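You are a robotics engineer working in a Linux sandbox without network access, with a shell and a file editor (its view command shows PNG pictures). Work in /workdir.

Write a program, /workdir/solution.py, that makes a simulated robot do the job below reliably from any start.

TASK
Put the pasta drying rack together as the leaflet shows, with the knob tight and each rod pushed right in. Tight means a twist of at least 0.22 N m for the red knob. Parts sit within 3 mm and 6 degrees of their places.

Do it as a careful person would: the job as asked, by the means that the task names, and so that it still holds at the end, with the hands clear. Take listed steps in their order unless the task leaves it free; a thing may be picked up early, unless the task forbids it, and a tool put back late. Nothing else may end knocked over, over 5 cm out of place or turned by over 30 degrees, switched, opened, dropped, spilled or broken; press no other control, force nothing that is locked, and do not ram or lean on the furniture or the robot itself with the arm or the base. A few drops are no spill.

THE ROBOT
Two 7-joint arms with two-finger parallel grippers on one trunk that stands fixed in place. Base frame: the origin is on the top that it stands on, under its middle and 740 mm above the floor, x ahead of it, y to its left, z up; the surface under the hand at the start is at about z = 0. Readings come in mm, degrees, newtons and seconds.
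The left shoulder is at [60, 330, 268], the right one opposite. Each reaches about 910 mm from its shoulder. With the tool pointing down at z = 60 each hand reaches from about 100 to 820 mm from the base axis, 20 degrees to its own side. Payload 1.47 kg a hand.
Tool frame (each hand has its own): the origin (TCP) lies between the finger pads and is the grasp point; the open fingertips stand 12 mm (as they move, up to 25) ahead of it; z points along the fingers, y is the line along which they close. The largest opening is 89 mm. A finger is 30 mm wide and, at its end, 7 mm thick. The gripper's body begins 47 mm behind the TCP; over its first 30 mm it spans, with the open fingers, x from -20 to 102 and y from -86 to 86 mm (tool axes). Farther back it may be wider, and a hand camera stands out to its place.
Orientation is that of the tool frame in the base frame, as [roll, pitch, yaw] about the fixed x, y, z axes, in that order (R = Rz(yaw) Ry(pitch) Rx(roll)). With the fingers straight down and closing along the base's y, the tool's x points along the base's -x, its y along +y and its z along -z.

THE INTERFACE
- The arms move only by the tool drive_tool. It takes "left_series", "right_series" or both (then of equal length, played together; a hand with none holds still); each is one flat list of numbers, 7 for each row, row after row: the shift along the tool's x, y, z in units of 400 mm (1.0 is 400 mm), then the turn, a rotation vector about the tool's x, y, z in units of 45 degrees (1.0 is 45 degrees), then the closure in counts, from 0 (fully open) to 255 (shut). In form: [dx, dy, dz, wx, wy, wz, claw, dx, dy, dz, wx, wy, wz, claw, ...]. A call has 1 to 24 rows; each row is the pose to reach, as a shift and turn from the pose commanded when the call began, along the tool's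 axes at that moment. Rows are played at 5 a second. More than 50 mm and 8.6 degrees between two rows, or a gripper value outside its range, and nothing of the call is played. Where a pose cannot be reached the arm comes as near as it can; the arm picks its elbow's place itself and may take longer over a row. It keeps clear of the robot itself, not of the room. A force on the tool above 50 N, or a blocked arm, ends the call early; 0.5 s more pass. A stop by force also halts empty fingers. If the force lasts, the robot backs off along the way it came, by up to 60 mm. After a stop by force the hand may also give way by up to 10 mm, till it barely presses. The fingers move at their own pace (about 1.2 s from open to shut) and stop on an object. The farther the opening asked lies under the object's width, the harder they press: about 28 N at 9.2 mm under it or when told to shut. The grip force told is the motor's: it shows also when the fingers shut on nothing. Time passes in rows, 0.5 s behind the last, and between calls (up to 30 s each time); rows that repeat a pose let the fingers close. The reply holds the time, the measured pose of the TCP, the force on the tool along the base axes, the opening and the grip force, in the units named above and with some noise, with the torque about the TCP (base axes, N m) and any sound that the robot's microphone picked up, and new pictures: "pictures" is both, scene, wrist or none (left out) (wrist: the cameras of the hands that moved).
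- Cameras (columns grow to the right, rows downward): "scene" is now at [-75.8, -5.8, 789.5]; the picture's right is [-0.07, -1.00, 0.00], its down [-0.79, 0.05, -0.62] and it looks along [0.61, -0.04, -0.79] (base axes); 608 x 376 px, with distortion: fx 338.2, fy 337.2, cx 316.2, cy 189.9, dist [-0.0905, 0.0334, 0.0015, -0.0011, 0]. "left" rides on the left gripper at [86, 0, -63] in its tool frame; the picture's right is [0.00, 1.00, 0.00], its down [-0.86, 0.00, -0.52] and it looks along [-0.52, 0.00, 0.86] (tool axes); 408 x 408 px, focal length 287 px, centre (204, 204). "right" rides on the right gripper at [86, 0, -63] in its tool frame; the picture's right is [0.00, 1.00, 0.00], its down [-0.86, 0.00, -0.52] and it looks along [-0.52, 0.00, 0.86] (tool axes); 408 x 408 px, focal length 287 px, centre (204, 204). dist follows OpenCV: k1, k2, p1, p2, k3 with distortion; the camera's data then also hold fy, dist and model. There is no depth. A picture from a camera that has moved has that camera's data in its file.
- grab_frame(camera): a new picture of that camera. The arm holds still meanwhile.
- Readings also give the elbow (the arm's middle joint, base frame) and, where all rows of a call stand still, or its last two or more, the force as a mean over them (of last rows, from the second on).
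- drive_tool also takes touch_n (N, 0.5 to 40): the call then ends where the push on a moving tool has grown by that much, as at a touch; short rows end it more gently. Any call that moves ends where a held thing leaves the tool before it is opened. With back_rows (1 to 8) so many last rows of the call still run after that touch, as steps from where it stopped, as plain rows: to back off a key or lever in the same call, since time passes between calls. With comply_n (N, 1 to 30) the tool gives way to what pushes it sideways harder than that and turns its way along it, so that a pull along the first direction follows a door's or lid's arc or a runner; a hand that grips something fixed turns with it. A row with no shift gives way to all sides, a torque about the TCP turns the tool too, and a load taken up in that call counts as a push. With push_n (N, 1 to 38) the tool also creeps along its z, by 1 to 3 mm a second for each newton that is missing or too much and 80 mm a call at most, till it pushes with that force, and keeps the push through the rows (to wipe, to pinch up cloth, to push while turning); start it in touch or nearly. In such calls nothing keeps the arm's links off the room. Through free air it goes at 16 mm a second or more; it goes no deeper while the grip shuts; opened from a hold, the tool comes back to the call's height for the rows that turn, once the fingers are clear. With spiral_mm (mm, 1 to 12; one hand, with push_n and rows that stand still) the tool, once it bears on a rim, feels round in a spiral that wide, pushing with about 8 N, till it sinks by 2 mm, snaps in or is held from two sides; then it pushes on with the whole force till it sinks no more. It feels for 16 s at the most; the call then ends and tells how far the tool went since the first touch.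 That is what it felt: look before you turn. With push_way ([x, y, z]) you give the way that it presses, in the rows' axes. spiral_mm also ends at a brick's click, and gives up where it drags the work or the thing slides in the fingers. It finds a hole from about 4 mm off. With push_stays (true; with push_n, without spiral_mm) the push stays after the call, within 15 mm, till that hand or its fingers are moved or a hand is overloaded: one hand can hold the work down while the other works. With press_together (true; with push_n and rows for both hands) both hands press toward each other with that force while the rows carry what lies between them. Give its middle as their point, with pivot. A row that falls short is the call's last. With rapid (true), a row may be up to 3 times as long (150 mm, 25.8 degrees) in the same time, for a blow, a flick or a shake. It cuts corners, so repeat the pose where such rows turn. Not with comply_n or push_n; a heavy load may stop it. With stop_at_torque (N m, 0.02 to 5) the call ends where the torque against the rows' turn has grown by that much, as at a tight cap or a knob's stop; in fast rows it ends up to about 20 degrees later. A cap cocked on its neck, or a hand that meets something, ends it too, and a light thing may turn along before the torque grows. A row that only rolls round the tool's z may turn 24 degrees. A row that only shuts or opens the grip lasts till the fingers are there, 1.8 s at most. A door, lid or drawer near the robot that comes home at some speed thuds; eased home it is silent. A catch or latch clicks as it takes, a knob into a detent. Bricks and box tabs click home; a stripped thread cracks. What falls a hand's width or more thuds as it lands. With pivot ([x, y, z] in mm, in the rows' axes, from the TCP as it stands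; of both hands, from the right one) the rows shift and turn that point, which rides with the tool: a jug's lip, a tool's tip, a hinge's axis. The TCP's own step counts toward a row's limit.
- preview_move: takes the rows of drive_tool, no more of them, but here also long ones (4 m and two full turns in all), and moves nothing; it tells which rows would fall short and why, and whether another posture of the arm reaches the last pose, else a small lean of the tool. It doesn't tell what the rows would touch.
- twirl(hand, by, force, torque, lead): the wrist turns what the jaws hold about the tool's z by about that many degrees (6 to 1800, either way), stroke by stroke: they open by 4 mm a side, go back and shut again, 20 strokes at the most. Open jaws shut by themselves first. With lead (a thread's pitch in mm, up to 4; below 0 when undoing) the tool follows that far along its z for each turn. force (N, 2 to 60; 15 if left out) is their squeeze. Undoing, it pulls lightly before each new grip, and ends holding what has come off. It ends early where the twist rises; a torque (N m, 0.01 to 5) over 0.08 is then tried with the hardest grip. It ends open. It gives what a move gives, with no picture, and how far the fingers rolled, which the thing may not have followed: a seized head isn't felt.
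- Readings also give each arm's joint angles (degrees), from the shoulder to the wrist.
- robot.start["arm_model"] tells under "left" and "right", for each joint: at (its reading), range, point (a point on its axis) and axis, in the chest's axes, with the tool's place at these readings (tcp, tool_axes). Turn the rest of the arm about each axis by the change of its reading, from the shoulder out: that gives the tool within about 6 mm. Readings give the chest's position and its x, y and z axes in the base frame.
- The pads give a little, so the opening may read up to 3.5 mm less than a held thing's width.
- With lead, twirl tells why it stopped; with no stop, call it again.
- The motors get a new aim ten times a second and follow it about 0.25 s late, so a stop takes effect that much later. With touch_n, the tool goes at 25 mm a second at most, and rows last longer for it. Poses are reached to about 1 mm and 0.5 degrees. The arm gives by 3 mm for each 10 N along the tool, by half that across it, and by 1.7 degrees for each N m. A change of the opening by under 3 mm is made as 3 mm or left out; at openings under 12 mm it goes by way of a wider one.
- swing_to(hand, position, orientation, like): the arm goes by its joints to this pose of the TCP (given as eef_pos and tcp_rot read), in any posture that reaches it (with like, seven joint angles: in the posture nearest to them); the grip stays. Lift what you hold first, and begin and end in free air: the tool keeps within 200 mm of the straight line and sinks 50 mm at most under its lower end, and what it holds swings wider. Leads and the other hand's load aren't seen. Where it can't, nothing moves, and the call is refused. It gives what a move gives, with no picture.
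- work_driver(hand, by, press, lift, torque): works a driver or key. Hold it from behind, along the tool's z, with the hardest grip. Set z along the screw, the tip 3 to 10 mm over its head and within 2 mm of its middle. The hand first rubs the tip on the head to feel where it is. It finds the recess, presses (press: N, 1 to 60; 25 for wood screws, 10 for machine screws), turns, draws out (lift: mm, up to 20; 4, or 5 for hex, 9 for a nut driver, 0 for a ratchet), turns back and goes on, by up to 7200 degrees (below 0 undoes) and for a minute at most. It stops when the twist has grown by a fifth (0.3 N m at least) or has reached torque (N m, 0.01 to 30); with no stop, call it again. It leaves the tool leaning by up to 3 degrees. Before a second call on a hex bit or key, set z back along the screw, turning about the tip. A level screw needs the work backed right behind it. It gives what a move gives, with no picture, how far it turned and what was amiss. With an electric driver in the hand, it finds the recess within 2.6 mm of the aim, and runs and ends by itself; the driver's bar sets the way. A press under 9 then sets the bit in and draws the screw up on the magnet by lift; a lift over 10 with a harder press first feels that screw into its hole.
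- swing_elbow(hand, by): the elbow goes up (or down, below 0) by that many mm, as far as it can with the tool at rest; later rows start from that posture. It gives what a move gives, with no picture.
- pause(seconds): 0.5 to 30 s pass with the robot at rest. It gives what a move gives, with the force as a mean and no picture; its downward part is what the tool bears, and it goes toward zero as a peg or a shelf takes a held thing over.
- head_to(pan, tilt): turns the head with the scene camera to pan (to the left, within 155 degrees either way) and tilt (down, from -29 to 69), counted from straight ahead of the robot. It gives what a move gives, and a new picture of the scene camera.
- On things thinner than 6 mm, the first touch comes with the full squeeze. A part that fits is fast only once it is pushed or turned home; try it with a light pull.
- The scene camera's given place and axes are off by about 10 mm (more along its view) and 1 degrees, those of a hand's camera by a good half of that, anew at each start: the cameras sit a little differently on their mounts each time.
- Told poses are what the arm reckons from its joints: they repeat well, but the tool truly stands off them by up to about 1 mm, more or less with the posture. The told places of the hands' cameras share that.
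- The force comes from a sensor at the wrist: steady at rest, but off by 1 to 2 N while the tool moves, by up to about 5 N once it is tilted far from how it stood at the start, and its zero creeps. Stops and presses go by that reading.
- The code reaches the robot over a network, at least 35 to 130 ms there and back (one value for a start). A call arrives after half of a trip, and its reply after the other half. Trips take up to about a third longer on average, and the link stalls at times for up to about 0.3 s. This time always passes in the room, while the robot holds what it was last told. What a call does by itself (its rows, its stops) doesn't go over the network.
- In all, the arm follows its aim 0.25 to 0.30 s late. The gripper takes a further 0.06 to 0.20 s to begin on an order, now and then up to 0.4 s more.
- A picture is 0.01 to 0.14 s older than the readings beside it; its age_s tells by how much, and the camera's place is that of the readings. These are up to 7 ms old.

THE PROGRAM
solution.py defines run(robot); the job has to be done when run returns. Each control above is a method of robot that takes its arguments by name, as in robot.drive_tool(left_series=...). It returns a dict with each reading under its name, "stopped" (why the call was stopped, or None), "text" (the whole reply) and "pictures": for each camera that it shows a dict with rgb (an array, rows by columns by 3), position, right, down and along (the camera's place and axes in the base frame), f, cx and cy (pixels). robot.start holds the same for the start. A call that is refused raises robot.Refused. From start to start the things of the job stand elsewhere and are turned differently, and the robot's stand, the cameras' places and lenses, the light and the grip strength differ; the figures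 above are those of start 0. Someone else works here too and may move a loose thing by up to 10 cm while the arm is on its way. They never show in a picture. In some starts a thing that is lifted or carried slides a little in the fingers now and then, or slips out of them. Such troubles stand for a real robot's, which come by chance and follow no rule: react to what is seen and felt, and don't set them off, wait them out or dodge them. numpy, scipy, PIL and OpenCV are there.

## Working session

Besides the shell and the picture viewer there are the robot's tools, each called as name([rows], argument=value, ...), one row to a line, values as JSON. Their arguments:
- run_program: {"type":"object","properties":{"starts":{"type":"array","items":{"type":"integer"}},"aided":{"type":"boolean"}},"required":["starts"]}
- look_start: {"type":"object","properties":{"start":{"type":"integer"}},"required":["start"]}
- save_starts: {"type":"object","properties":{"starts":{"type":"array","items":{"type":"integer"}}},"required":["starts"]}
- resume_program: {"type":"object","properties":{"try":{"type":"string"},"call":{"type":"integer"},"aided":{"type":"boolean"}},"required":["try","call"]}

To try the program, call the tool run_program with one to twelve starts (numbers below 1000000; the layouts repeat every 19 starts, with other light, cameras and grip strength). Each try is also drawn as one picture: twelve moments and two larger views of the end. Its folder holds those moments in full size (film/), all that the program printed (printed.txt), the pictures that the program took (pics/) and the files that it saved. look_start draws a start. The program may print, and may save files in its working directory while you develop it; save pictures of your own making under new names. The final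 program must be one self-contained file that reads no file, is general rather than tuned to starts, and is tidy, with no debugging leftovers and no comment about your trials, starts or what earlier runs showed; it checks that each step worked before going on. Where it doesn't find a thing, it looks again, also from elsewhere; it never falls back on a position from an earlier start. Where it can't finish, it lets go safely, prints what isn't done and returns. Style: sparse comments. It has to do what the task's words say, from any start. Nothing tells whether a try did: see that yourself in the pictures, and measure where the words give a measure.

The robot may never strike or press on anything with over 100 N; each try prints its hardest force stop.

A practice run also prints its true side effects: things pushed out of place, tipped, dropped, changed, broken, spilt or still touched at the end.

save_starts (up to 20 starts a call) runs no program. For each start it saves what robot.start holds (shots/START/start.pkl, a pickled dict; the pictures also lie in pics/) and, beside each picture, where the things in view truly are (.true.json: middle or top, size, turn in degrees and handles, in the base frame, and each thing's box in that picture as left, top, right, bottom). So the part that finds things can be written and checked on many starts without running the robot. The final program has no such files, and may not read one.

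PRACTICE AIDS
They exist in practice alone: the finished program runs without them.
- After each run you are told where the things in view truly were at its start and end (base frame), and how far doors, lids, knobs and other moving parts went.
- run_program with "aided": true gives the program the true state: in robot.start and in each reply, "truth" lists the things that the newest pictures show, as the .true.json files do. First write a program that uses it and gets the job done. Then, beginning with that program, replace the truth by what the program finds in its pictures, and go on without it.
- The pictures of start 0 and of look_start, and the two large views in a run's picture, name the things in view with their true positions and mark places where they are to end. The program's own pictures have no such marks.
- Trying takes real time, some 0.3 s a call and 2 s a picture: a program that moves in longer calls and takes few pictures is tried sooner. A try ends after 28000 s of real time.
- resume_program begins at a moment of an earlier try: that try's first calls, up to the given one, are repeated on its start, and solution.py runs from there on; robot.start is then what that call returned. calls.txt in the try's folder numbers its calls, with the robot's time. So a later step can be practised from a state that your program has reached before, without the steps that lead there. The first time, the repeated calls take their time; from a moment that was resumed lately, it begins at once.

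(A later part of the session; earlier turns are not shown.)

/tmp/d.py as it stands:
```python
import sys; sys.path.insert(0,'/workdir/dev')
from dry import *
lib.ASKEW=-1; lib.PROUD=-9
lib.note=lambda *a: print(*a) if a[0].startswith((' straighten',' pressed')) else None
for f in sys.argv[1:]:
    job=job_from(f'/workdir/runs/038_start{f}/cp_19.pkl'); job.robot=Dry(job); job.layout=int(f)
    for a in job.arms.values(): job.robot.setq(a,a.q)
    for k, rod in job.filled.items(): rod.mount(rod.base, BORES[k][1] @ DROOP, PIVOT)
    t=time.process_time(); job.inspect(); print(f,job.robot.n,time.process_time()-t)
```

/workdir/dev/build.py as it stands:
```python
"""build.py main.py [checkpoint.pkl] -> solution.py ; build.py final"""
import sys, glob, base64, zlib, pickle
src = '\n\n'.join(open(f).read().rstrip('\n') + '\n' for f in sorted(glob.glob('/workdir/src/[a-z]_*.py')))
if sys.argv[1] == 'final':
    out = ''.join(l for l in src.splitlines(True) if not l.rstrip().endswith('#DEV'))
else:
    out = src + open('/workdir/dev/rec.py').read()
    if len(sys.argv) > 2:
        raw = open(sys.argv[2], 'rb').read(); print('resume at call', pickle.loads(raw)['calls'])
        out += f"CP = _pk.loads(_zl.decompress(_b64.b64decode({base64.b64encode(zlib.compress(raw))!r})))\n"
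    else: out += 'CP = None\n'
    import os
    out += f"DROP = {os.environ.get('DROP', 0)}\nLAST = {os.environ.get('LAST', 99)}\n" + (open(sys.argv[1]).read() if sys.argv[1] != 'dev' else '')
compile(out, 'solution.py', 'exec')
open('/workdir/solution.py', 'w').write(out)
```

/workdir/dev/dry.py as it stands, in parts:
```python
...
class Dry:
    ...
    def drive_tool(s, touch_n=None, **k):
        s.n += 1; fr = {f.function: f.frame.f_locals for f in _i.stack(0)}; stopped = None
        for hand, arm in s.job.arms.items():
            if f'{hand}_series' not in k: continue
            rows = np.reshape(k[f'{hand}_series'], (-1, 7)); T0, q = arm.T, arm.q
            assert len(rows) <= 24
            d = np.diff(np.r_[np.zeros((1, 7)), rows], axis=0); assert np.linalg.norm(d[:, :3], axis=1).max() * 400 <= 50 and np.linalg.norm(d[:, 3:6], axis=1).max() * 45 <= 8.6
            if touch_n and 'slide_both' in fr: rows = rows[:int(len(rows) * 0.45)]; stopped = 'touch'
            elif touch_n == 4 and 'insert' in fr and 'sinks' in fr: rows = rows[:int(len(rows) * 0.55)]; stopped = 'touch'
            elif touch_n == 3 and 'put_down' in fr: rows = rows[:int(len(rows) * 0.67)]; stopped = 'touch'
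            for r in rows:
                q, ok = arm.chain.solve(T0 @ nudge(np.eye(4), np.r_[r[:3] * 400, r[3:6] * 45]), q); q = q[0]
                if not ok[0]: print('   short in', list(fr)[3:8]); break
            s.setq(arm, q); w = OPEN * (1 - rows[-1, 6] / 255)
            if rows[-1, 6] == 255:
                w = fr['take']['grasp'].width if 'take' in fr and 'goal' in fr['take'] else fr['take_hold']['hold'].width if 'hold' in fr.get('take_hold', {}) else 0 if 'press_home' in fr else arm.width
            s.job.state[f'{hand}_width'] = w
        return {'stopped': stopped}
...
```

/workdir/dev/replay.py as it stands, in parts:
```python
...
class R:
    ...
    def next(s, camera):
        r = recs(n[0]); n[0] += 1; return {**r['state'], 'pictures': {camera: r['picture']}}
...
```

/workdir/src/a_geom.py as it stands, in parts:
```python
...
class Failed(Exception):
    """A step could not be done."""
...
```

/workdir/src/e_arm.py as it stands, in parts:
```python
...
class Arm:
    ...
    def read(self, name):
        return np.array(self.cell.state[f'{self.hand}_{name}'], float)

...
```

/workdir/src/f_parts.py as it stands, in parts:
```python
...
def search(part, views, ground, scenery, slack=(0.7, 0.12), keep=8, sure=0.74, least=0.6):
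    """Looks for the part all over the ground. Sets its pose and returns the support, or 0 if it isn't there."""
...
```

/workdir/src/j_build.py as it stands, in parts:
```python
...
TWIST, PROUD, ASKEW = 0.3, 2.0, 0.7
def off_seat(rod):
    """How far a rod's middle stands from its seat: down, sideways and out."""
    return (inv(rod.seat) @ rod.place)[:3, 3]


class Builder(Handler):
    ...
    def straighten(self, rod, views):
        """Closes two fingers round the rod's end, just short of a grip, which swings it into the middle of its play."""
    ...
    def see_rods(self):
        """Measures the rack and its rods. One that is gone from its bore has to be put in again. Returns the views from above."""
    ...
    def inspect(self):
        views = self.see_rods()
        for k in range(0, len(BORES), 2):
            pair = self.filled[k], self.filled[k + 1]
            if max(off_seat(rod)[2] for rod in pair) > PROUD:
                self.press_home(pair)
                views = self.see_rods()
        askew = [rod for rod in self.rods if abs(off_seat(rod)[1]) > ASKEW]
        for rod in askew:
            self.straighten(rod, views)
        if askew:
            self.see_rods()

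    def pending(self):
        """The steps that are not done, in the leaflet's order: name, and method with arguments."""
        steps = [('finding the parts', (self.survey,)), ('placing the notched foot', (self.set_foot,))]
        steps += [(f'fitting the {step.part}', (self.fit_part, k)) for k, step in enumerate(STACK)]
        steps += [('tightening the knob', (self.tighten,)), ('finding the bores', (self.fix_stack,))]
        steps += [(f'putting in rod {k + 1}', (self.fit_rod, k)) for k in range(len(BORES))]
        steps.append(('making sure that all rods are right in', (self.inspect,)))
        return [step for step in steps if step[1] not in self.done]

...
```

resume_program(try="038_start51", call=726, aided=true)

```text
start 51: the program ran to its end; ended at 1664 s after 93 calls; force stops 0; side effects: none; picture: runs/042_start51/film.png
truly, at the start (base frame, mm): notched foot middle [465.0, -29.0, 12.0], turned -112.0 degrees; arched foot middle [614.0, -348.0, 22.0], turned 135.0 degrees; rack post middle [654.0, -281.0, 35.0], turned -135.0 degrees; pale hub middle [875.0, -304.0, 29.0], turned 1.0 degrees; drying rod middle [381.0, 229.0, 27.0], turned 45.0 degrees; drying rod middle [354.0, 202.0, 27.0], turned 45.0 degrees; drying rod middle [327.0, 175.0, 27.0], turned 45.0 degrees; drying rod middle [300.0, 148.0, 27.0], turned 45.0 degrees; red collar middle [686.0, -3.0, 14.0], turned -87.0 degrees; dark hub middle [727.0, -228.0, 29.0], turned 135.0 degrees; drying rod middle [273.0, 122.0, 27.0], turned 45.0 degrees; drying rod middle [246.0, 95.0, 27.0], turned 45.0 degrees; drying rod middle [219.0, 68.0, 27.0], turned 45.0 degrees; drying rod middle [192.0, 41.0, 27.0], turned 45.0 degrees; brass washer middle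 [819.0, -199.0, 19.0], turned 135.0 degrees; red knob middle [755.0, -136.0, 26.0], turned 135.0 degrees
truly, at the end (base frame, mm): notched foot middle [509.0, -5.0, 12.0], turned -91.0 degrees; arched foot middle [509.0, -4.0, 12.0], turned 179.0 degrees; rack post middle [509.0, -4.0, 135.0], turned 89.0 degrees; pale hub middle [509.0, -4.0, 180.0], turned 90.0 degrees; drying rod middle [508.0, 85.0, 172.0], turned -171.0 degrees; drying rod middle [419.0, -5.0, 172.0], turned -87.0 degrees; drying rod middle [599.0, -5.0, 172.0], turned -98.0 degrees; drying rod middle [445.0, 59.0, 225.0], turned -132.0 degrees; red collar middle [509.0, -4.0, 207.0], turned -180.0 degrees; dark hub middle [509.0, -4.0, 234.0], turned 180.0 degrees; drying rod middle [447.0, -69.0, 225.0], turned -43.0 degrees; drying rod middle [616.0, 103.0, 5.0], turned -72.0 degrees; drying rod middle [536.0, -180.0, 15.0], turned -133.0 degrees; drying rod middle [509.0, -94.0, 172.0], turned 8.0 degrees; brass washer middle [509.0, -4.0, 254.0], turned 140.0 degrees; red knob middle [509.0, -4.0, 271.0], turned 177.0 degrees
.3]), array([ -1.1, -23.1,   0.2])] None
push4 span 357.39 [28.7 27.3] [array([ 1.1, 28.7, -1.1]), array([ -1.1, -27.3,   0.5])] None
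push5 span 357.06 [32.5 31.5] [array([ 1. , 32.5, -1. ]), array([ -1.6, -31.5,   0.7])] None
push6 span 357.00 [37.2 35.8] [array([ 1.1, 37.2, -0.9]), array([ -1.8, -35.8,   0.4])] None
push7 span 356.87 [42.4 40.9] [array([ 1.1, 42.4, -1. ]), array([ -2.1, -40.9,   0.1])] None
   pushed [509.0, 84.0, 173.0] [506.0, -5.0, 180.0] {'yaw': -179.0, 'tilt': 89, 'foot_top_z': [166.0, 180.0]}
   pushed [504.0, -95.0, 173.0] [506.0, -5.0, 180.0] {'yaw': 2.0, 'tilt': 89, 'foot_top_z': [166.0, 180.0]}
back span 357.82 [6.2 4.9] [array([ 1.2,  6.2, -1.8]), array([-0.6, -4.9,  0.2])] None
[[505.0, -5.0, 180.0], [506.0, 84.0, 172.0], [415.0, -5.0, 172.0], [443.0, 59.0, 225.0], [441.0, -68.0, 225.0], [616.0, 103.0, 5.0], [536.0, -180.0, 15.0], [502.0, -95.0, 172.0]]
0.8217025400670243 [-0.18 -0.77  1.06]
0.8150170675036641 [-0.47 -1.33  0.19]
touch span 359.36 [3.51 2.01] [array([ 3.5,  0.5, -0.5]), array([-2. , -0.5,  0.3])] None
up1 span 359.23 [6.11 5.1 ] [array([ 6.1,  1. , -1.7]), array([-5.1,  0.1, -0.2])] None
up2 span 358.75 [6.81 5.9 ] [array([ 6.8,  0.7, -1.4]), array([-5.9, -0.2,  0. ])] None
   lifted [415.0, -5.0, 174.0] [504.0, -5.0, 180.0] {'yaw': -89.0, 'tilt': 89, 'foot_top_z': [166.0, 181.0]}
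   lifted [594.0, -5.0, 175.0] [504.0, -5.0, 180.0] {'yaw': -89.0, 'tilt': 90, 'foot_top_z': [168.0, 181.0]}
push0 span 358.69 [11.21 10.9 ] [array([11.2,  0.9, -1.3]), array([-10.9,  -0.1,  -0.1])] None
push1 span 358.53 [17.11 17.61] [array([17.1,  0.6, -1.4]), array([-17.6,  -0.6,  -0.4])] None
push2 span 358.15 [21.51 21.5 ] [array([21.5,  1. , -1.3]), array([-21.5,  -0.4,   0.2])] None
push3 span 358.31 [26.81 27.8 ] [array([26.8,  1.2, -0.9]), array([-27.8,  -0.5,   0.1])] None
push4 span 358.06 [32.21 33.6 ] [array([32.2,  1.2, -0.4]), array([-33.6,  -0.6,   0.4])] None
push5 span 357.91 [37.31 38.72] [array([37.3,  1.4, -0.6]), array([-38.7,  -1.7,  -0.3])] None
push6 span 357.68 [42.42 44.12] [array([42.4,  2.1,  0. ]), array([-44.1,  -1.9,  -0.4])] None
   pushed [415.0, -2.0, 170.0] [504.0, 0.0, 180.0] {'yaw': -86.0, 'tilt': 87, 'foot_top_z': [159.0, 181.0]}
back span 358.99 [7.11 6.  ] [array([ 7.1,  0.9, -0.9]), array([-6. ,  0.3,  0. ])] None
[[509.0, -4.0, 180.0], [508.0, 85.0, 172.0], [419.0, -5.0, 172.0], [445.0, 59.0, 225.0], [447.0, -69.0, 225.0], [616.0, 103.0, 5.0], [536.0, -180.0, 15.0], [509.0, -94.0, 172.0]]
```

```bash
cd /workdir/dev; python3 - <<'E'
p='/workdir/src/j_build.py'; s=open(p).read()
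old=s[s.index("        askew = [rod for rod in self.rods"):s.index("    def pending(self):")]
new='''        askew = [rod for rod in self.rods if abs(off_seat(rod)[1]) > ASKEW]
        for rod in askew:
            with suppress(Failed):
                self.straighten(rod, views)
        if askew:
            self.see_rods()
        if max(off_seat(rod)[2] for rod in self.rods) > PROUD + 0.7:
            raise Failed('a rod is not right in')

'''
s=s.replace(old,new); open(p,'w').write(s)
E
export OMP_NUM_THREADS=1; (python3 /tmp/d.py 47 51 > /tmp/d1.txt 2>&1 & python3 dry.py 16:15 13:7 > /tmp/d2.txt 2>&1; wait); cut -c1-120 /tmp/d1.txt | tail -30; cat /tmp/d2.txt; python3 build.py dev; df -h /workdir | tail -1; du -sh ../runs
```

```text
 pressed True span 363.2 [array([-1.2,  1.2,  1.1]), array([ 1.2,  0.6, -0.1])]
Traceback (most recent call last):
  File "/tmp/d.py", line 9, in <module>
    t=time.process_time(); job.inspect(); print(f,job.robot.n,time.process_time()-t)
                           ~~~~~~~~~~~^^
  File "/workdir/src/j_build.py", line 331, in inspect
    self.press_home(pair)
    ~~~~~~~~~~~~~~~^^^^^^
  File "/workdir/src/j_build.py", line 287, in press_home
    raise Failed('two rods do not go right in')
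lib.Failed: two rods do not go right in
16 left 0 calls 111 swing 2970 cpu 38 rss 127 site [475.8  83.9] 45
13 left 0 calls 275 swing 6279 cpu 59 rss 143 site [503.65  -9.64] 90
/dev/vda        252G  7.9G   74G  10% /
6.4G	../runs
```

```bash
cd /workdir/dev; sed -i "s/rows\[:int(len(rows) \* 0.45)\]/rows[:int(len(rows) * 0.55)]/" dry.py; export OMP_NUM_THREADS=1; (python3 /tmp/d.py 47 > /tmp/d1.txt 2>&1 & python3 /tmp/d.py 51 > /tmp/d2.txt 2>&1; wait); cut -c1-100 /tmp/d1.txt /tmp/d2.txt | tail -44 | grep -v "^ straighten\|^ pressed"; python3 build.py dev
```

```text
Traceback (most recent call last):
  File "/tmp/d.py", line 9, in <module>
    t=time.process_time(); job.inspect(); print(f,job.robot.n,time.process_time()-t)
                           ~~~~~~~~~~~^^
  File "/workdir/src/j_build.py", line 340, in inspect
    raise Failed('a rod is not right in')
lib.Failed: a rod is not right in
Traceback (most recent call last):
  File "/tmp/d.py", line 9, in <module>
    t=time.process_time(); job.inspect(); print(f,job.robot.n,time.process_time()-t)
                           ~~~~~~~~~~~^^
  File "/workdir/src/j_build.py", line 340, in inspect
    raise Failed('a rod is not right in')
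lib.Failed: a rod is not right in
```

run_program(starts=[57,58,59,60,61,62,63,64,65,70], aided=true)

```text
start 57: the program ran to its end; ended at 1424 s after 725 calls; force stops 0; side effects: none; picture: runs/043_start57/film.png
truly, at the start (base frame, mm): notched foot middle [548.0, 57.0, 12.0], turned -29.0 degrees; arched foot middle [388.0, -280.0, 22.0], turned 90.0 degrees; rack post middle [464.0, -261.0, 35.0], turned -180.0 degrees; pale hub middle [553.0, -450.0, 26.0], turned -148.0 degrees; drying rod middle [648.0, 327.0, 27.0], turned -3.0 degrees; drying rod middle [611.0, 329.0, 27.0], turned -3.0 degrees; drying rod middle [573.0, 331.0, 27.0], turned -3.0 degrees; drying rod middle [535.0, 332.0, 27.0], turned -3.0 degrees; red collar middle [639.0, -407.0, 18.0], turned -35.0 degrees; dark hub middle [553.0, -275.0, 29.0], turned 90.0 degrees; drying rod middle [497.0, 334.0, 27.0], turned -3.0 degrees; drying rod middle [459.0, 336.0, 27.0], turned -3.0 degrees; drying rod middle [421.0, 337.0, 27.0], turned -3.0 degrees; drying rod middle [383.0, 339.0, 27.0], turned -3.0 degrees; brass washer middle [638.0, -320.0, 19.0], turned 90.0 degrees; red knob middle [644.0, -267.0, 26.0], turned 100.0 degrees
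truly, at the end (base frame, mm): notched foot middle [479.0, 36.0, 12.0], turned -46.0 degrees; arched foot middle [479.0, 36.0, 12.0], turned -135.0 degrees; rack post middle [479.0, 36.0, 135.0], turned 133.0 degrees; pale hub middle [479.0, 36.0, 180.0], turned -45.0 degrees; drying rod middle [415.0, 99.0, 172.0], turned -127.0 degrees; drying rod middle [543.0, -27.0, 172.0], turned -135.0 degrees; drying rod middle [415.0, -27.0, 172.0], turned -43.0 degrees; drying rod middle [542.0, 99.0, 172.0], turned -54.0 degrees; dark hub middle [479.0, 36.0, 234.0], turned 135.0 degrees; drying rod middle [479.0, 125.0, 225.0], turned -172.0 degrees; drying rod middle [478.0, -54.0, 225.0], turned 0.0 degrees; drying rod middle [389.0, 36.0, 225.0], turned -89.0 degrees; drying rod middle [568.0, 35.0, 225.0], turned -98.0 degrees; brass washer middle [479.0, 36.0, 254.0], turned 103.0 degrees; red knob middle [479.0, 36.0, 271.0], turned 57.0 degrees; rod board middle [517.0, 373.0, 14.0], turned 87.0 degrees
The rack is together, with the knob tight and all eight rods pushed in.

start 58: the program ran to its end; ended at 1590 s after 767 calls; force stops 0; side effects: none; picture: runs/043_start58/film.png
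truly, at the start (base frame, mm): notched foot middle [556.0, 123.0, 12.0], turned 179.0 degrees; arched foot middle [388.0, -280.0, 22.0], turned 90.0 degrees; rack post middle [464.0, -261.0, 35.0], turned -180.0 degrees; pale hub middle [539.0, -394.0, 29.0], turned -5.0 degrees; drying rod middle [660.0, 313.0, 27.0], turned 2.0 degrees; drying rod middle [622.0, 312.0, 27.0], turned 2.0 degrees; drying rod middle [584.0, 310.0, 27.0], turned 2.0 degrees; drying rod middle [546.0, 309.0, 27.0], turned 2.0 degrees; red collar middle [490.0, -86.0, 18.0], turned -114.0 degrees; dark hub middle [553.0, -275.0, 29.0], turned 90.0 degrees; drying rod middle [508.0, 307.0, 27.0], turned 2.0 degrees; drying rod middle [470.0, 306.0, 27.0], turned 2.0 degrees; drying rod middle [432.0, 305.0, 27.0], turned 2.0 degrees; drying rod middle [394.0, 303.0, 27.0], turned 2.0 degrees; brass washer middle [638.0, -320.0, 19.0], turned 90.0 degrees; red knob middle [659.0, -193.0, 26.0], turned 0.0 degrees
truly, at the end (base frame, mm): notched foot middle [476.0, 39.0, 12.0], turned 136.0 degrees; arched foot middle [476.0, 39.0, 12.0], turned -134.0 degrees; rack post middle [476.0, 39.0, 135.0], turned 135.0 degrees; pale hub middle [476.0, 39.0, 180.0], turned -134.0 degrees; drying rod middle [413.0, -26.0, 172.0], turned -42.0 degrees; drying rod middle [539.0, 103.0, 172.0], turned -52.0 degrees; drying rod middle [542.0, -24.0, 171.0], turned -142.0 degrees; drying rod middle [411.0, 101.0, 172.0], turned -131.0 degrees; red collar middle [476.0, 38.0, 207.0], turned -135.0 degrees; dark hub middle [476.0, 38.0, 234.0], turned 135.0 degrees; drying rod middle [386.0, 38.0, 226.0], turned -82.0 degrees; drying rod middle [566.0, 38.0, 226.0], turned -98.0 degrees; drying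 rod middle [475.0, -51.0, 225.0], turned 0.0 degrees; drying rod middle [477.0, 128.0, 226.0], turned -173.0 degrees; brass washer middle [476.0, 38.0, 254.0], turned 136.0 degrees; red knob middle [476.0, 39.0, 271.0], turned 55.0 degrees
The rack is together, with the knob tight and all eight rods pushed in.

start 59: the program ran to its end; ended at 1664 s after 866 calls; force stops 0; side effects: none; picture: runs/043_start59/film.png
truly, at the start (base frame, mm): notched foot middle [548.0, 68.0, 12.0], turned -8.0 degrees; arched foot middle [388.0, -280.0, 22.0], turned 90.0 degrees; rack post middle [464.0, -261.0, 35.0], turned -180.0 degrees; pale hub middle [553.0, -385.0, 29.0], turned 90.0 degrees; drying rod middle [654.0, 342.0, 27.0], turned 7.0 degrees; drying rod middle [616.0, 338.0, 27.0], turned 7.0 degrees; drying rod middle [578.0, 333.0, 27.0], turned 7.0 degrees; drying rod middle [541.0, 329.0, 27.0], turned 7.0 degrees; red collar middle [656.0, -388.0, 18.0], turned 136.0 degrees; dark hub middle [553.0, -275.0, 29.0], turned 90.0 degrees; drying rod middle [503.0, 324.0, 27.0], turned 7.0 degrees; drying rod middle [465.0, 320.0, 27.0], turned 7.0 degrees; drying rod middle [427.0, 315.0, 27.0], turned 7.0 degrees; drying rod middle [390.0, 311.0, 27.0], turned 7.0 degrees; brass washer middle [638.0, -320.0, 19.0], turned 90.0 degrees; red knob middle [663.0, -199.0, 26.0], turned -129.0 degrees
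truly, at the end (base frame, mm): notched foot middle [474.0, 33.0, 12.0], turned -46.0 degrees; arched foot middle [475.0, 33.0, 12.0], turned -136.0 degrees; rack post middle [474.0, 33.0, 135.0], turned 134.0 degrees; pale hub middle [474.0, 33.0, 180.0], turned -134.0 degrees; drying rod middle [411.0, 96.0, 172.0], turned -133.0 degrees; drying rod middle [539.0, -29.0, 172.0], turned -134.0 degrees; drying rod middle [412.0, -31.0, 172.0], turned -42.0 degrees; drying rod middle [537.0, 97.0, 172.0], turned -53.0 degrees; dark hub middle [474.0, 33.0, 234.0], turned 136.0 degrees; drying rod middle [474.0, 122.0, 225.0], turned -172.0 degrees; drying rod middle [475.0, -57.0, 225.0], turned 1.0 degrees; drying rod middle [385.0, 31.0, 226.0], turned 93.0 degrees; drying rod middle [564.0, 33.0, 226.0], turned -98.0 degrees; brass washer middle [474.0, 33.0, 254.0], turned 165.0 degrees; red knob middle [474.0, 33.0, 271.0], turned -92.0 degrees; rod board middle [516.0, 366.0, 14.0], turned 97.0 degrees
The rack is together, with the knob tight and all eight rods pushed in.

start 60: the program ran to its end; ended at 1387 s after 697 calls; force stops 0; side effects: none; picture: runs/043_start60/film.png
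truly, at the start (base frame, mm): notched foot middle [485.0, 21.0, 12.0], turned 163.0 degrees; arched foot middle [388.0, -280.0, 22.0], turned 90.0 degrees; rack post middle [464.0, -261.0, 35.0], turned -180.0 degrees; pale hub middle [570.0, -401.0, 29.0], turned 85.0 degrees; drying rod middle [645.0, 297.0, 27.0], turned 2.0 degrees; drying rod middle [607.0, 296.0, 27.0], turned 2.0 degrees; drying rod middle [569.0, 295.0, 27.0], turned 2.0 degrees; drying rod middle [531.0, 293.0, 27.0], turned 2.0 degrees; red collar middle [390.0, -102.0, 18.0], turned -63.0 degrees; dark hub middle [553.0, -275.0, 29.0], turned 90.0 degrees; drying rod middle [493.0, 292.0, 27.0], turned 2.0 degrees; drying rod middle [455.0, 291.0, 27.0], turned 2.0 degrees; drying rod middle [417.0, 290.0, 27.0], turned 2.0 degrees; drying rod middle [379.0, 288.0, 27.0], turned 2.0 degrees; brass washer middle [638.0, -320.0, 19.0], turned 90.0 degrees; red knob middle [660.0, -198.0, 26.0], turned -36.0 degrees
truly, at the end (base frame, mm): notched foot middle [483.0, 35.0, 12.0], turned 137.0 degrees; arched foot middle [483.0, 35.0, 12.0], turned -132.0 degrees; rack post middle [483.0, 35.0, 135.0], turned 137.0 degrees; pale hub middle [483.0, 35.0, 180.0], turned 139.0 degrees; drying rod middle [543.0, 102.0, 172.0], turned -50.0 degrees; drying rod middle [423.0, -32.0, 172.0], turned -40.0 degrees; drying rod middle [416.0, 95.0, 172.0], turned -130.0 degrees; drying rod middle [550.0, -24.0, 172.0], turned -132.0 degrees; dark hub middle [483.0, 35.0, 234.0], turned 139.0 degrees; drying rod middle [393.0, 30.0, 226.0], turned -85.0 degrees; drying rod middle [572.0, 40.0, 225.0], turned -95.0 degrees; drying rod middle [488.0, -54.0, 225.0], turned 3.0 degrees; drying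 rod middle [478.0, 125.0, 225.0], turned -169.0 degrees; brass washer middle [483.0, 35.0, 254.0], turned 169.0 degrees; red knob middle [483.0, 35.0, 271.0], turned -79.0 degrees; rod board middle [509.0, 333.0, 14.0], turned 92.0 degrees
The rack is together, with the knob tight and all eight rods pushed in.

start 61: the program ran to its end; ended at 1546 s after 841 calls; force stops 0; side effects: none; picture: runs/043_start61/film.png
truly, at the start (base frame, mm): notched foot middle [518.0, -67.0, 12.0], turned 143.0 degrees; arched foot middle [388.0, -380.0, 22.0], turned 90.0 degrees; rack post middle [464.0, -361.0, 35.0], turned -180.0 degrees; pale hub middle [583.0, -546.0, 27.0], turned 100.0 degrees; drying rod middle [632.0, 209.0, 27.0], turned -2.0 degrees; drying rod middle [594.0, 211.0, 27.0], turned -2.0 degrees; drying rod middle [556.0, 212.0, 27.0], turned -2.0 degrees; drying rod middle [518.0, 213.0, 27.0], turned -2.0 degrees; red collar middle [524.0, -188.0, 18.0], turned 87.0 degrees; dark hub middle [553.0, -375.0, 29.0], turned 90.0 degrees; drying rod middle [480.0, 214.0, 27.0], turned -2.0 degrees; drying rod middle [442.0, 216.0, 27.0], turned -2.0 degrees; drying rod middle [404.0, 217.0, 27.0], turned -2.0 degrees; drying rod middle [366.0, 218.0, 27.0], turned -2.0 degrees; brass washer middle [638.0, -420.0, 19.0], turned 90.0 degrees; red knob middle [633.0, -295.0, 26.0], turned -48.0 degrees
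truly, at the end (base frame, mm): notched foot middle [479.0, -40.0, 12.0], turned 133.0 degrees; arched foot middle [479.0, -40.0, 12.0], turned 44.0 degrees; rack post middle [479.0, -40.0, 135.0], turned 133.0 degrees; pale hub middle [479.0, -40.0, 180.0], turned 134.0 degrees; drying rod middle [543.0, 23.0, 172.0], turned -47.0 degrees; drying rod middle [416.0, -104.0, 171.0], turned -36.0 degrees; drying rod middle [416.0, 24.0, 172.0], turned -133.0 degrees; drying rod middle [543.0, -104.0, 172.0], turned -135.0 degrees; dark hub middle [479.0, -40.0, 234.0], turned 134.0 degrees; drying rod middle [480.0, 49.0, 225.0], turned -3.0 degrees; drying rod middle [478.0, -130.0, 225.0], turned 1.0 degrees; drying rod middle [389.0, -38.0, 226.0], turned -85.0 degrees; drying rod middle [569.0, -43.0, 226.0], turned -98.0 degrees; brass washer middle [479.0, -40.0, 254.0], turned 165.0 degrees; red knob middle [479.0, -40.0, 271.0], turned -41.0 degrees; rod board middle [500.0, 254.0, 14.0], turned 88.0 degrees
The rack is together, with the knob tight and all eight rods pushed in.

start 62: the program ran to its end; ended at 1486 s after 727 calls; force stops 0; side effects: none; picture: runs/043_start62/film.png
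truly, at the start (base frame, mm): notched foot middle [562.0, 12.0, 12.0], turned -14.0 degrees; arched foot middle [388.0, -280.0, 22.0], turned 90.0 degrees; rack post middle [464.0, -261.0, 35.0], turned -180.0 degrees; pale hub middle [580.0, -431.0, 29.0], turned 29.0 degrees; drying rod middle [645.0, 264.0, 27.0], turned 4.0 degrees; drying rod middle [607.0, 262.0, 27.0], turned 4.0 degrees; drying rod middle [570.0, 259.0, 27.0], turned 4.0 degrees; drying rod middle [532.0, 256.0, 27.0], turned 4.0 degrees; red collar middle [537.0, -130.0, 18.0], turned 155.0 degrees; dark hub middle [553.0, -275.0, 29.0], turned 90.0 degrees; drying rod middle [494.0, 253.0, 27.0], turned 4.0 degrees; drying rod middle [456.0, 251.0, 27.0], turned 4.0 degrees; drying rod middle [418.0, 248.0, 27.0], turned 4.0 degrees; drying rod middle [380.0, 245.0, 27.0], turned 4.0 degrees; brass washer middle [638.0, -320.0, 19.0], turned 90.0 degrees; red knob middle [651.0, -240.0, 26.0], turned -31.0 degrees
truly, at the end (base frame, mm): notched foot middle [544.0, 17.0, 12.0], turned -45.0 degrees; arched foot middle [544.0, 17.0, 12.0], turned -135.0 degrees; rack post middle [544.0, 18.0, 135.0], turned 135.0 degrees; pale hub middle [544.0, 17.0, 180.0], turned 46.0 degrees; drying rod middle [608.0, 81.0, 171.0], turned -54.0 degrees; drying rod middle [481.0, -46.0, 172.0], turned -45.0 degrees; drying rod middle [481.0, 81.0, 172.0], turned -133.0 degrees; drying rod middle [608.0, -45.0, 172.0], turned 47.0 degrees; red collar middle [544.0, 18.0, 207.0], turned 135.0 degrees; dark hub middle [544.0, 17.0, 234.0], turned 134.0 degrees; drying rod middle [547.0, 107.0, 225.0], turned -174.0 degrees; drying rod middle [542.0, -72.0, 225.0], turned -1.0 degrees; drying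 rod middle [455.0, 19.0, 226.0], turned -83.0 degrees; drying rod middle [634.0, 15.0, 225.0], turned -100.0 degrees; brass washer middle [544.0, 17.0, 254.0], turned 46.0 degrees; red knob middle [544.0, 18.0, 271.0], turned -54.0 degrees
The rack is together, with the knob tight and all eight rods pushed in.

start 63: the program ran to its end; ended at 1028 s after 482 calls; force stops 0; side effects: pr knob on the floor; picture: runs/043_start63/film.png
truly, at the start (base frame, mm): notched foot middle [481.0, 16.0, 12.0], turned 34.0 degrees; arched foot middle [388.0, -280.0, 22.0], turned 90.0 degrees; rack post middle [464.0, -261.0, 35.0], turned -180.0 degrees; pale hub middle [553.0, -385.0, 29.0], turned 90.0 degrees; drying rod middle [632.0, 329.0, 27.0], turned 1.0 degrees; drying rod middle [594.0, 328.0, 27.0], turned 1.0 degrees; drying rod middle [556.0, 327.0, 27.0], turned 1.0 degrees; drying rod middle [518.0, 326.0, 27.0], turned 1.0 degrees; red collar middle [633.0, -90.0, 18.0], turned -114.0 degrees; dark hub middle [553.0, -275.0, 29.0], turned 90.0 degrees; drying rod middle [480.0, 326.0, 27.0], turned 1.0 degrees; drying rod middle [442.0, 325.0, 27.0], turned 1.0 degrees; drying rod middle [404.0, 324.0, 27.0], turned 1.0 degrees; drying rod middle [366.0, 323.0, 27.0], turned 1.0 degrees; brass washer middle [638.0, -320.0, 19.0], turned 90.0 degrees; red knob middle [667.0, -259.0, 26.0], turned -95.0 degrees
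truly, at the end (base frame, mm): notched foot middle [477.0, 36.0, 12.0], turned 45.0 degrees; arched foot middle [477.0, 36.0, 12.0], turned -44.0 degrees; rack post middle [477.0, 36.0, 135.0], turned 136.0 degrees; pale hub middle [478.0, 36.0, 180.0], turned 136.0 degrees; drying rod middle [632.0, 329.0, 27.0], turned 1.0 degrees; drying rod middle [594.0, 328.0, 27.0], turned 1.0 degrees; drying rod middle [556.0, 327.0, 27.0], turned 1.0 degrees; drying rod middle [518.0, 326.0, 27.0], turned 1.0 degrees; dark hub middle [477.0, 36.0, 234.0], turned 136.0 degrees; drying rod middle [480.0, 326.0, 27.0], turned 1.0 degrees; drying rod middle [442.0, 325.0, 27.0], turned 1.0 degrees; drying rod middle [404.0, 324.0, 27.0], turned 1.0 degrees; drying rod middle [366.0, 323.0, 27.0], turned 1.0 degrees; brass washer middle [477.0, 36.0, 254.0], turned -64.0 degrees; rod board middle [499.0, 366.0, 14.0], turned 91.0 degrees; hub board middle [513.0, -260.0, 18.0], turned 90.0 degrees
Stopped, because the knob was not found. Not done: fitting the knob, tightening the knob, finding the bores, putting in rod 1, putting in rod 2, putting in rod 3, putting in rod 4, putting in rod 5, putting in rod 6, putting in rod 7, putting in rod 8, making sure that all rods are right in.

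start 64: the program ran to its end; ended at 1374 s after 690 calls; force stops 0; side effects: none; picture: runs/043_start64/film.png
truly, at the start (base frame, mm): notched foot middle [449.0, 36.0, 12.0], turned 137.0 degrees; arched foot middle [389.0, -284.0, 22.0], turned 91.0 degrees; rack post middle [464.0, -265.0, 35.0], turned -179.0 degrees; pale hub middle [555.0, -388.0, 29.0], turned 91.0 degrees; drying rod middle [642.0, 316.0, 27.0], turned 0.0 degrees; drying rod middle [604.0, 316.0, 27.0], turned 0.0 degrees; drying rod middle [566.0, 316.0, 27.0], turned 0.0 degrees; drying rod middle [528.0, 316.0, 27.0], turned 0.0 degrees; dark hub middle [554.0, -278.0, 29.0], turned 91.0 degrees; drying rod middle [490.0, 316.0, 27.0], turned 0.0 degrees; drying rod middle [452.0, 316.0, 27.0], turned 0.0 degrees; drying rod middle [414.0, 316.0, 27.0], turned 0.0 degrees; drying rod middle [376.0, 316.0, 27.0], turned 0.0 degrees; brass washer middle [639.0, -322.0, 19.0], turned 91.0 degrees; red knob middle [638.0, -232.0, 26.0], turned 91.0 degrees; pasta rack leaflet middle [223.0, 18.0, 133.0], turned 90.0 degrees
truly, at the end (base frame, mm): notched foot middle [485.0, 34.0, 12.0], turned 133.0 degrees; arched foot middle [485.0, 34.0, 12.0], turned -137.0 degrees; rack post middle [485.0, 34.0, 135.0], turned 132.0 degrees; pale hub middle [485.0, 34.0, 180.0], turned 134.0 degrees; drying rod middle [550.0, 96.0, 172.0], turned -48.0 degrees; drying rod middle [420.0, -29.0, 172.0], turned -37.0 degrees; drying rod middle [422.0, 98.0, 171.0], turned -127.0 degrees; drying rod middle [548.0, -30.0, 172.0], turned -136.0 degrees; dark hub middle [485.0, 34.0, 234.0], turned 133.0 degrees; drying rod middle [486.0, 124.0, 225.0], turned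 -9.0 degrees; drying rod middle [484.0, -56.0, 225.0], turned 8.0 degrees; drying rod middle [395.0, 35.0, 225.0], turned -83.0 degrees; drying rod middle [575.0, 32.0, 226.0], turned -93.0 degrees; brass washer middle [485.0, 34.0, 254.0], turned 45.0 degrees; red knob middle [485.0, 34.0, 271.0], turned 126.0 degrees; rod board middle [509.0, 356.0, 14.0], turned 90.0 degrees
The rack is together, with the knob tight and all eight rods pushed in.

start 65: the program ran to its end; ended at 1411 s after 721 calls; force stops 0; side effects: none; picture: runs/043_start65/film.png
truly, at the start (base frame, mm): notched foot middle [574.0, -59.0, 12.0], turned -7.0 degrees; arched foot middle [388.0, -380.0, 22.0], turned 90.0 degrees; rack post middle [464.0, -361.0, 35.0], turned -180.0 degrees; pale hub middle [556.0, -544.0, 27.0], turned 138.0 degrees; drying rod middle [642.0, 168.0, 27.0], turned 2.0 degrees; drying rod middle [604.0, 167.0, 27.0], turned 2.0 degrees; drying rod middle [566.0, 165.0, 27.0], turned 2.0 degrees; drying rod middle [528.0, 164.0, 27.0], turned 2.0 degrees; red collar middle [557.0, -210.0, 18.0], turned -154.0 degrees; dark hub middle [553.0, -375.0, 29.0], turned 90.0 degrees; drying rod middle [490.0, 163.0, 27.0], turned 2.0 degrees; drying rod middle [453.0, 161.0, 27.0], turned 2.0 degrees; drying rod middle [415.0, 160.0, 27.0], turned 2.0 degrees; drying rod middle [377.0, 159.0, 27.0], turned 2.0 degrees; brass washer middle [638.0, -420.0, 19.0], turned 90.0 degrees; red knob middle [667.0, -360.0, 26.0], turned 147.0 degrees
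truly, at the end (base frame, mm): notched foot middle [471.0, -80.0, 12.0], turned 44.0 degrees; arched foot middle [471.0, -80.0, 12.0], turned -46.0 degrees; rack post middle [471.0, -80.0, 135.0], turned 134.0 degrees; pale hub middle [471.0, -80.0, 180.0], turned -134.0 degrees; drying rod middle [406.0, -18.0, 172.0], turned -125.0 degrees; drying rod middle [536.0, -141.0, 172.0], turned -134.0 degrees; drying rod middle [409.0, -144.0, 172.0], turned -35.0 degrees; drying rod middle [533.0, -14.0, 172.0], turned -45.0 degrees; dark hub middle [471.0, -80.0, 234.0], turned 135.0 degrees; drying rod middle [470.0, 10.0, 225.0], turned -8.0 degrees; drying rod middle [381.0, -80.0, 225.0], turned -88.0 degrees; drying rod middle [561.0, -80.0, 226.0], turned -90.0 degrees; drying rod middle [470.0, -169.0, 225.0], turned 8.0 degrees; brass washer middle [471.0, -80.0, 254.0], turned 134.0 degrees; red knob middle [471.0, -80.0, 271.0], turned 103.0 degrees
The rack is together, with the knob tight and all eight rods pushed in.

start 70: the program ran to its end; ended at 1617 s after 789 calls; force stops 0; side effects: none; picture: runs/043_start70/film.png
truly, at the start (base frame, mm): notched foot middle [465.0, -29.0, 12.0], turned -112.0 degrees; arched foot middle [614.0, -348.0, 22.0], turned 135.0 degrees; rack post middle [654.0, -281.0, 35.0], turned -135.0 degrees; pale hub middle [875.0, -304.0, 29.0], turned 1.0 degrees; drying rod middle [381.0, 229.0, 27.0], turned 45.0 degrees; drying rod middle [354.0, 202.0, 27.0], turned 45.0 degrees; drying rod middle [327.0, 175.0, 27.0], turned 45.0 degrees; drying rod middle [300.0, 148.0, 27.0], turned 45.0 degrees; red collar middle [686.0, -3.0, 14.0], turned -87.0 degrees; dark hub middle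 [727.0, -228.0, 29.0], turned 135.0 degrees; drying rod middle [273.0, 122.0, 27.0], turned 45.0 degrees; drying rod middle [246.0, 95.0, 27.0], turned 45.0 degrees; drying rod middle [219.0, 68.0, 27.0], turned 45.0 degrees; drying rod middle [192.0, 41.0, 27.0], turned 45.0 degrees; brass washer middle [819.0, -199.0, 19.0], turned 135.0 degrees; red knob middle [755.0, -136.0, 26.0], turned 135.0 degrees
truly, at the end (base frame, mm): notched foot middle [503.0, -2.0, 12.0], turned -90.0 degrees; arched foot middle [503.0, -2.0, 12.0], turned 179.0 degrees; rack post middle [503.0, -3.0, 135.0], turned 89.0 degrees; pale hub middle [503.0, -2.0, 180.0], turned 91.0 degrees; drying rod middle [501.0, 87.0, 172.0], turned -176.0 degrees; drying rod middle [413.0, -5.0, 171.0], turned -86.0 degrees; drying rod middle [593.0, -2.0, 172.0], turned -92.0 degrees; drying rod middle [440.0, 61.0, 225.0], turned -134.0 degrees; dark hub middle [503.0, -2.0, 234.0], turned -179.0 degrees; drying rod middle [439.0, -65.0, 225.0], turned -44.0 degrees; drying rod middle [567.0, 61.0, 226.0], turned 143.0 degrees; drying rod middle [566.0, -66.0, 225.0], turned 52.0 degrees; drying rod middle [505.0, -92.0, 172.0], turned 173.0 degrees; brass washer middle [503.0, -3.0, 254.0], turned -113.0 degrees; red knob middle [503.0, -3.0, 271.0], turned -151.0 degrees; pasta rack leaflet middle [228.0, -243.0, 133.0], turned 129.0 degrees
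The rack is together, with the knob tight and all eight rods pushed in.
```

```bash
cd /workdir/runs; mkdir -p ../bak/ctx11b; cp ../src/*.py ../bak/ctx11b; for s in 57 58 59 60 61 62 63 64 65 70; do echo "-- $s"; grep "MISHAP\|REFUSED\| ! \|find \|pressed\|touched" 043_start$s/notes.txt | cut -c1-170 | head -24; done
```

```text
-- 57
[115 v39] touched on the way None [-0.31  0.06 -0.28 -0.01  0.21  0.09]
[116 v39] MISHAP Failed('the pale hub is not where it should be') | None | take < lower_on < fit_part < build
[125 v43] find pale hub at [ 552.  -452.7    0. ] 0.81 [ 639.38 -489.34   -0.42] [-0. -0.  1.]
[300 v96]    ! twirl stopped: the twist at the wrist rose to the torque asked for
-- 58
[139 v47]    ! drive_tool stopped in row 4 (right hand): the held thing left the tool; the commanded pose is now the measured one
[139 v47] MISHAP Failed('the pale hub is not where it should be') | stopped in row 4 (right hand): the held thing left the tool; the commanded pose is now the measured on
[150 v51] find pale hub at [ 538.   -392.74    0.  ] 0.87 [ 543.29 -391.14   10.9 ] [-0. -0.  1.]
[327 v102]    ! twirl stopped: the twist at the wrist rose to the torque asked for
[698 v224]  pressed True span 359.3 [array([1.1, 3. , 0.6]), array([-0.9, -1.6,  0.1])]
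-- 59
[125 v42]    ! drive_tool stopped in row 1 (right hand): the held thing left the tool; the commanded pose is now the measured one
[125 v42] MISHAP Failed('the pale hub is not where it should be') | stopped in row 1 (right hand): the held thing left the tool; the commanded pose is now the measured on
[135 v46] find pale hub at [ 538.43 -391.82    0.  ] 0.81 [ 556.76 -386.97   10.1 ] [-0.01  0.    1.  ]
[183 v60]    ! swing_to heard: thud, thud
[183 v60]    ! swing_to stopped (right hand): the held thing left the tool; the commanded pose is now the measured one
[183 v60] MISHAP Failed('the collar is not where it should be') | stopped (right hand): the held thing left the tool; the commanded pose is now the measured one | check_h
[196 v64] find collar at [510.14   2.95   0.  ] 0.82 [673.05 173.44   0.18] [-0.   -0.03  1.  ]
[344 v108]    ! twirl stopped: the twist at the wrist rose to the torque asked for
[403 v129] REFUSED swing_to it found no way there; nothing moved
[453 v143] REFUSED swing_to it found no way there; nothing moved
[649 v204]    ! swing_to heard: thud, thud
[649 v204]    ! swing_to stopped (left hand): the held thing left the tool; the commanded pose is now the measured one
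[649 v204] MISHAP Failed('the rod 7 is not where it should be') | stopped (left hand): the held thing left the tool; the commanded pose is now the measured one | check_ho
[662 v208] find rod 7 at [371.11 165.87   0.  ] 0.85 [370.98 108.92  11.11] [ 0.75  0.66 -0.  ]
[782 v242]  pressed True span 358.6 [array([-1. ,  0. , -0.7]), array([ 0. , -0.5,  0.8])]
-- 60
[276 v86]    ! twirl stopped: the twist at the wrist rose to the torque asked for
-- 61
[347 v86] REFUSED swing_to it found no way there; nothing moved
[403 v98]    ! twirl stopped: the twist at the wrist rose to the torque asked for
[636 v177] REFUSED swing_to it found no way there; nothing moved
-- 62
[294 v88]    ! twirl stopped: the twist at the wrist rose to the torque asked for
-- 63
[234 v76]    ! swing_to stopped (right hand): the held thing left the tool; the commanded pose is now the measured one
[234 v76] MISHAP Failed('the knob is not where it should be') | stopped (right hand): the held thing left the tool; the commanded pose is now the measured one | check_hol
[235 v76]    ! drive_tool heard: thud, thud, thud
[244 v80] find knob at [ 660.81 -215.09    0.  ] 0.00
[249 v82] find knob at [ 612.25 -116.85   -0.17] 0.00
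[253 v84] find knob at [619.16 183.07   0.04] 0.00
[257 v86] find knob at [ 606.02 -386.78   -0.35] 0.00
[261 v88] find knob at [625.39 453.     0.22] 0.00
[265 v90] find knob at [ 412.3  -112.24   -0.26] 0.00
[269 v92] find knob at [419.22 187.68  -0.06] 0.00
[273 v94] find knob at [ 406.07 -382.16   -0.44] 0.00
[277 v96] find knob at [425.44 457.61   0.13] 0.00
[277 v96] MISHAP Failed('the knob was not found') | None | find_again < find_part < recover < build
[285 v100] find knob at [ 660.81 -215.09    0.  ] 0.00
[289 v102] find knob at [ 612.25 -116.85   -0.17] 0.00
[293 v104] find knob at [619.16 183.07   0.04] 0.00
[297 v106] find knob at [ 606.02 -386.78   -0.35] 0.00
[301 v108] find knob at [625.39 453.     0.22] 0.00
[305 v110] find knob at [ 412.3  -112.24   -0.26] 0.00
[309 v112] find knob at [419.22 187.68  -0.06] 0.00
[313 v114] find knob at [ 406.07 -382.16   -0.44] 0.00
[317 v116] find knob at [425.44 457.61   0.13] 0.00
[317 v116] MISHAP Failed('the knob was not found') | None | find_again < find_part < recover < build
[325 v120] find knob at [ 660.81 -215.09    0.  ] 0.00
-- 64
[285 v90]    ! twirl stopped: the twist at the wrist rose to the torque asked for
-- 65
[283 v88]    ! twirl stopped: the twist at the wrist rose to the torque asked for
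-- 70
[157 v49] REFUSED swing_to it found no way there; nothing moved
[223 v67] REFUSED swing_to it found no way there; nothing moved
[230 v67] REFUSED swing_to it found no way there; nothing moved
[304 v86]    ! twirl stopped: the twist at the wrist rose to the torque asked for
[443 v135] REFUSED swing_to it found no way there; nothing moved
[450 v135] REFUSED swing_to it found no way there; nothing moved
[691 v212]  pressed True span 359.2 [array([0.5, 0.6, 0.1]), array([ 0.5, -2.3,  0. ])]
```

```bash
cd /workdir/runs; grep -A14 "== 8 " 043_start63/notes.txt | head -24 | cut -c1-200
```

```text
[223 v73] == 8 fitting the knob t=414 real=816 cpu=148 rss=277
[226 v74] take knob: right cost 3.1 w34 tilt 2 seen 0.62 [-1.21  1.3   0.11  0.14  0.27  0.27]
[229 v75]  between the fingers 0.57 [ 0.26 -0.51 -0.1  -0.46  0.15 -0.04]
[232 v76]  width 33.2 in hand 0.50 0.52 [ 0.08 -0.38 -0.79  0.16 -3.65 -0.36]
[234 v76]    ! swing_to stopped (right hand): the held thing left the tool; the commanded pose is now the measured one
[234 v76] MISHAP Failed('the knob is not where it should be') | stopped (right hand): the held thing left the tool; the commanded pose is now the measured one | check_hold < act < _drop_act < swing < 
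[234 v76] == 8 fitting the knob t=433 real=838 cpu=151 rss=277
[235 v76]    ! drive_tool heard: thud, thud, thud
[240 v78]    0.74/0.74/858: notc 0.81 arch 0.76 post 0.70 pale 0.75 dark 0.77 coll 0.64 wash 0.61 [ 0.42 -0.52  0.15 -0.49 -0.21  0.03]
[244 v80] find knob at [ 660.81 -215.09    0.  ] 0.00
[249 v82] find knob at [ 612.25 -116.85   -0.17] 0.00
[253 v84] find knob at [619.16 183.07   0.04] 0.00
[257 v86] find knob at [ 606.02 -386.78   -0.35] 0.00
[261 v88] find knob at [625.39 453.     0.22] 0.00
[265 v90] find knob at [ 412.3  -112.24   -0.26] 0.00
[269 v92] find knob at [419.22 187.68  -0.06] 0.00
[273 v94] find knob at [ 406.07 -382.16   -0.44] 0.00
[277 v96] find knob at [425.44 457.61   0.13] 0.00
[277 v96] MISHAP Failed('the knob was not found') | None | find_again < find_part < recover < build
[277 v96] == 8 fitting the knob t=530 real=948 cpu=171 rss=277
[281 v98]    0.72/0.72/871: notc 0.82 arch 0.74 post 0.68 pale 0.74 dark 0.69 coll 0.65 wash 0.57 [-0.71 -0.15  0.75  0.16  0.08 -0.09]
[285 v100] find knob at [ 660.81 -215.09    0.  ] 0.00
[289 v102] find knob at [ 612.25 -116.85   -0.17] 0.00
[293 v104] find knob at [619.16 183.07   0.04] 0.00
```

```bash
cd /workdir/dev; cat > slips.py <<'E'
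"""where and how parts slipped out"""
import re, glob, sys, numpy as np
np.set_printoptions(precision=0, suppress=True)
for d in sorted(sum((glob.glob(f'/workdir/runs/{p}') for p in sys.argv[1:]), [])):
    try: t = open(d + '/log.txt').read(); notes = open(d + '/notes.txt').read()
    except OSError: continue
    if 'DROPPING' in notes: continue
    blocks = re.split(r'\n(?=\d+ [a-z_]+ \{)', t)
    for i, b in enumerate(blocks):
        m = re.search(r'\((left|right) hand\): the held thing left', b)
        if not m: continue
        h = m.group(1); n = int(b.split()[0])
        def pos(b):
            m = re.search(h + r'_eef_pos: (\[.*\])', b); return np.array(eval(m.group(1))) if m else None
        prev = [x for x in blocks[:i] if pos(x) is not None]
        what = re.search(rf'\[{n} v\d+\] MISHAP Failed\(.the (.*?) is not', notes); what = what.group(1) if what else '?'
        f = [l for l in notes[notes.find(f'[{n} v'):].split('\n') if f'find {what} at' in l][:9]; f = next((l for l in f if not l.endswith(' 0.00')), None)
        goal = re.search(r"'position': (\[.*?\])", b)
        print(d[-11:], n, f'{what:12}', b.split()[1][:5], 'from', pos(prev[-1]), 'at', pos(b), 'goal', np.array(eval(goal.group(1))) if goal else '', 'found', re.search(r'\d\.\d\d (\[.*?\])', f[f.index('] ', 20):]).group(1) if f else None)
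E
python3 slips.py '02[7-9]_*' '03[0-8]_*' '043_*'; sed -n 1,196p ../src/h_survey.py | grep -n -i "table\|TRAY_Z\|def " | head -40
```

```text
034_start11 117 pale hub     drive from [ 552. -350.   61.] at [ 553. -350.  101.] goal  found [ 554.6  -347.82    6.92]
036_start37 362 rod 2        swing from [298. -20. 422.] at [367. -81. 190.] goal [367. -81. 185.] found [ 489.08 -204.83   13.52]
038_start50 40 notched foot drive from [470.  36.  27.] at [470.  36.  67.] goal  found [437.11  13.9    0.28]
038_start50 133 pale hub     drive from [ 601. -448.   59.] at [ 601. -448.   99.] goal  found [ 597.72 -449.44    6.02]
038_start51 569 rod 7        swing from [220.  22. 284.] at [417. -56. 296.] goal [ 524. -152.  285.] found [405.34  26.11  15.47]
038_start53 432 rod 4        drive from [532. 224.  47.] at [532. 224.  87.] goal  found [533.33 215.17  26.78]
038_start56 41 notched foot swing from [483.   9.  68.] at [475.  42.  71.] goal [473.  46.  72.] found [522.85   1.16   0.02]
043_start58 139 pale hub     drive from [ 539. -393.   63.] at [ 538. -393.  102.] goal  found [ 543.29 -391.14   10.9 ]
043_start59 125 pale hub     drive from [ 554. -384.  104.] at [ 554. -384.  102.] goal  found [ 556.76 -386.97   10.1 ]
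043_start59 183 collar       swing from [ 656. -388.  197.] at [510.   2. 320.] goal [474.  34. 337.] found [673.05 173.44   0.18]
043_start59 649 rod 7        swing from [313.  42. 242.] at [354. 157. 280.] goal [349. 303. 330.] found [370.98 108.92  11.11]
043_start63 234 knob         swing from [ 666. -257.   86.] at [ 658. -213.  114.] goal [476.  33. 344.] found None
3:def around(azimuth):
8:    """Finds the things on the table and calibrates the hands' cameras on them."""
10:    def __init__(self, robot):
17:    def area(self):
18:        """Corners of the table's stretch in front of the leaflet."""
22:    def ahead(self):
26:    def enough(self):
30:    def add(self, body):
34:    def look_at(self, arm, target, distance, azimuths, tilts):
46:    def find_leaflet(self):
58:    def measure_leaflet(self):
67:    def overview(self, arm, across, from_behind):
72:    def calibrate(self, views):
101:    def find_trays(self, views):
109:    def find_row(self, views):
128:    def find_parts(self, views):
137:    def add_props(self):
145:    def survey(self):
166:    def eye_for(self, spot):
169:    def look_closely(self, part, views):
182:    def find_again(self, part):
183:        """Looks for a part round its last known place, then all over the table."""
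```

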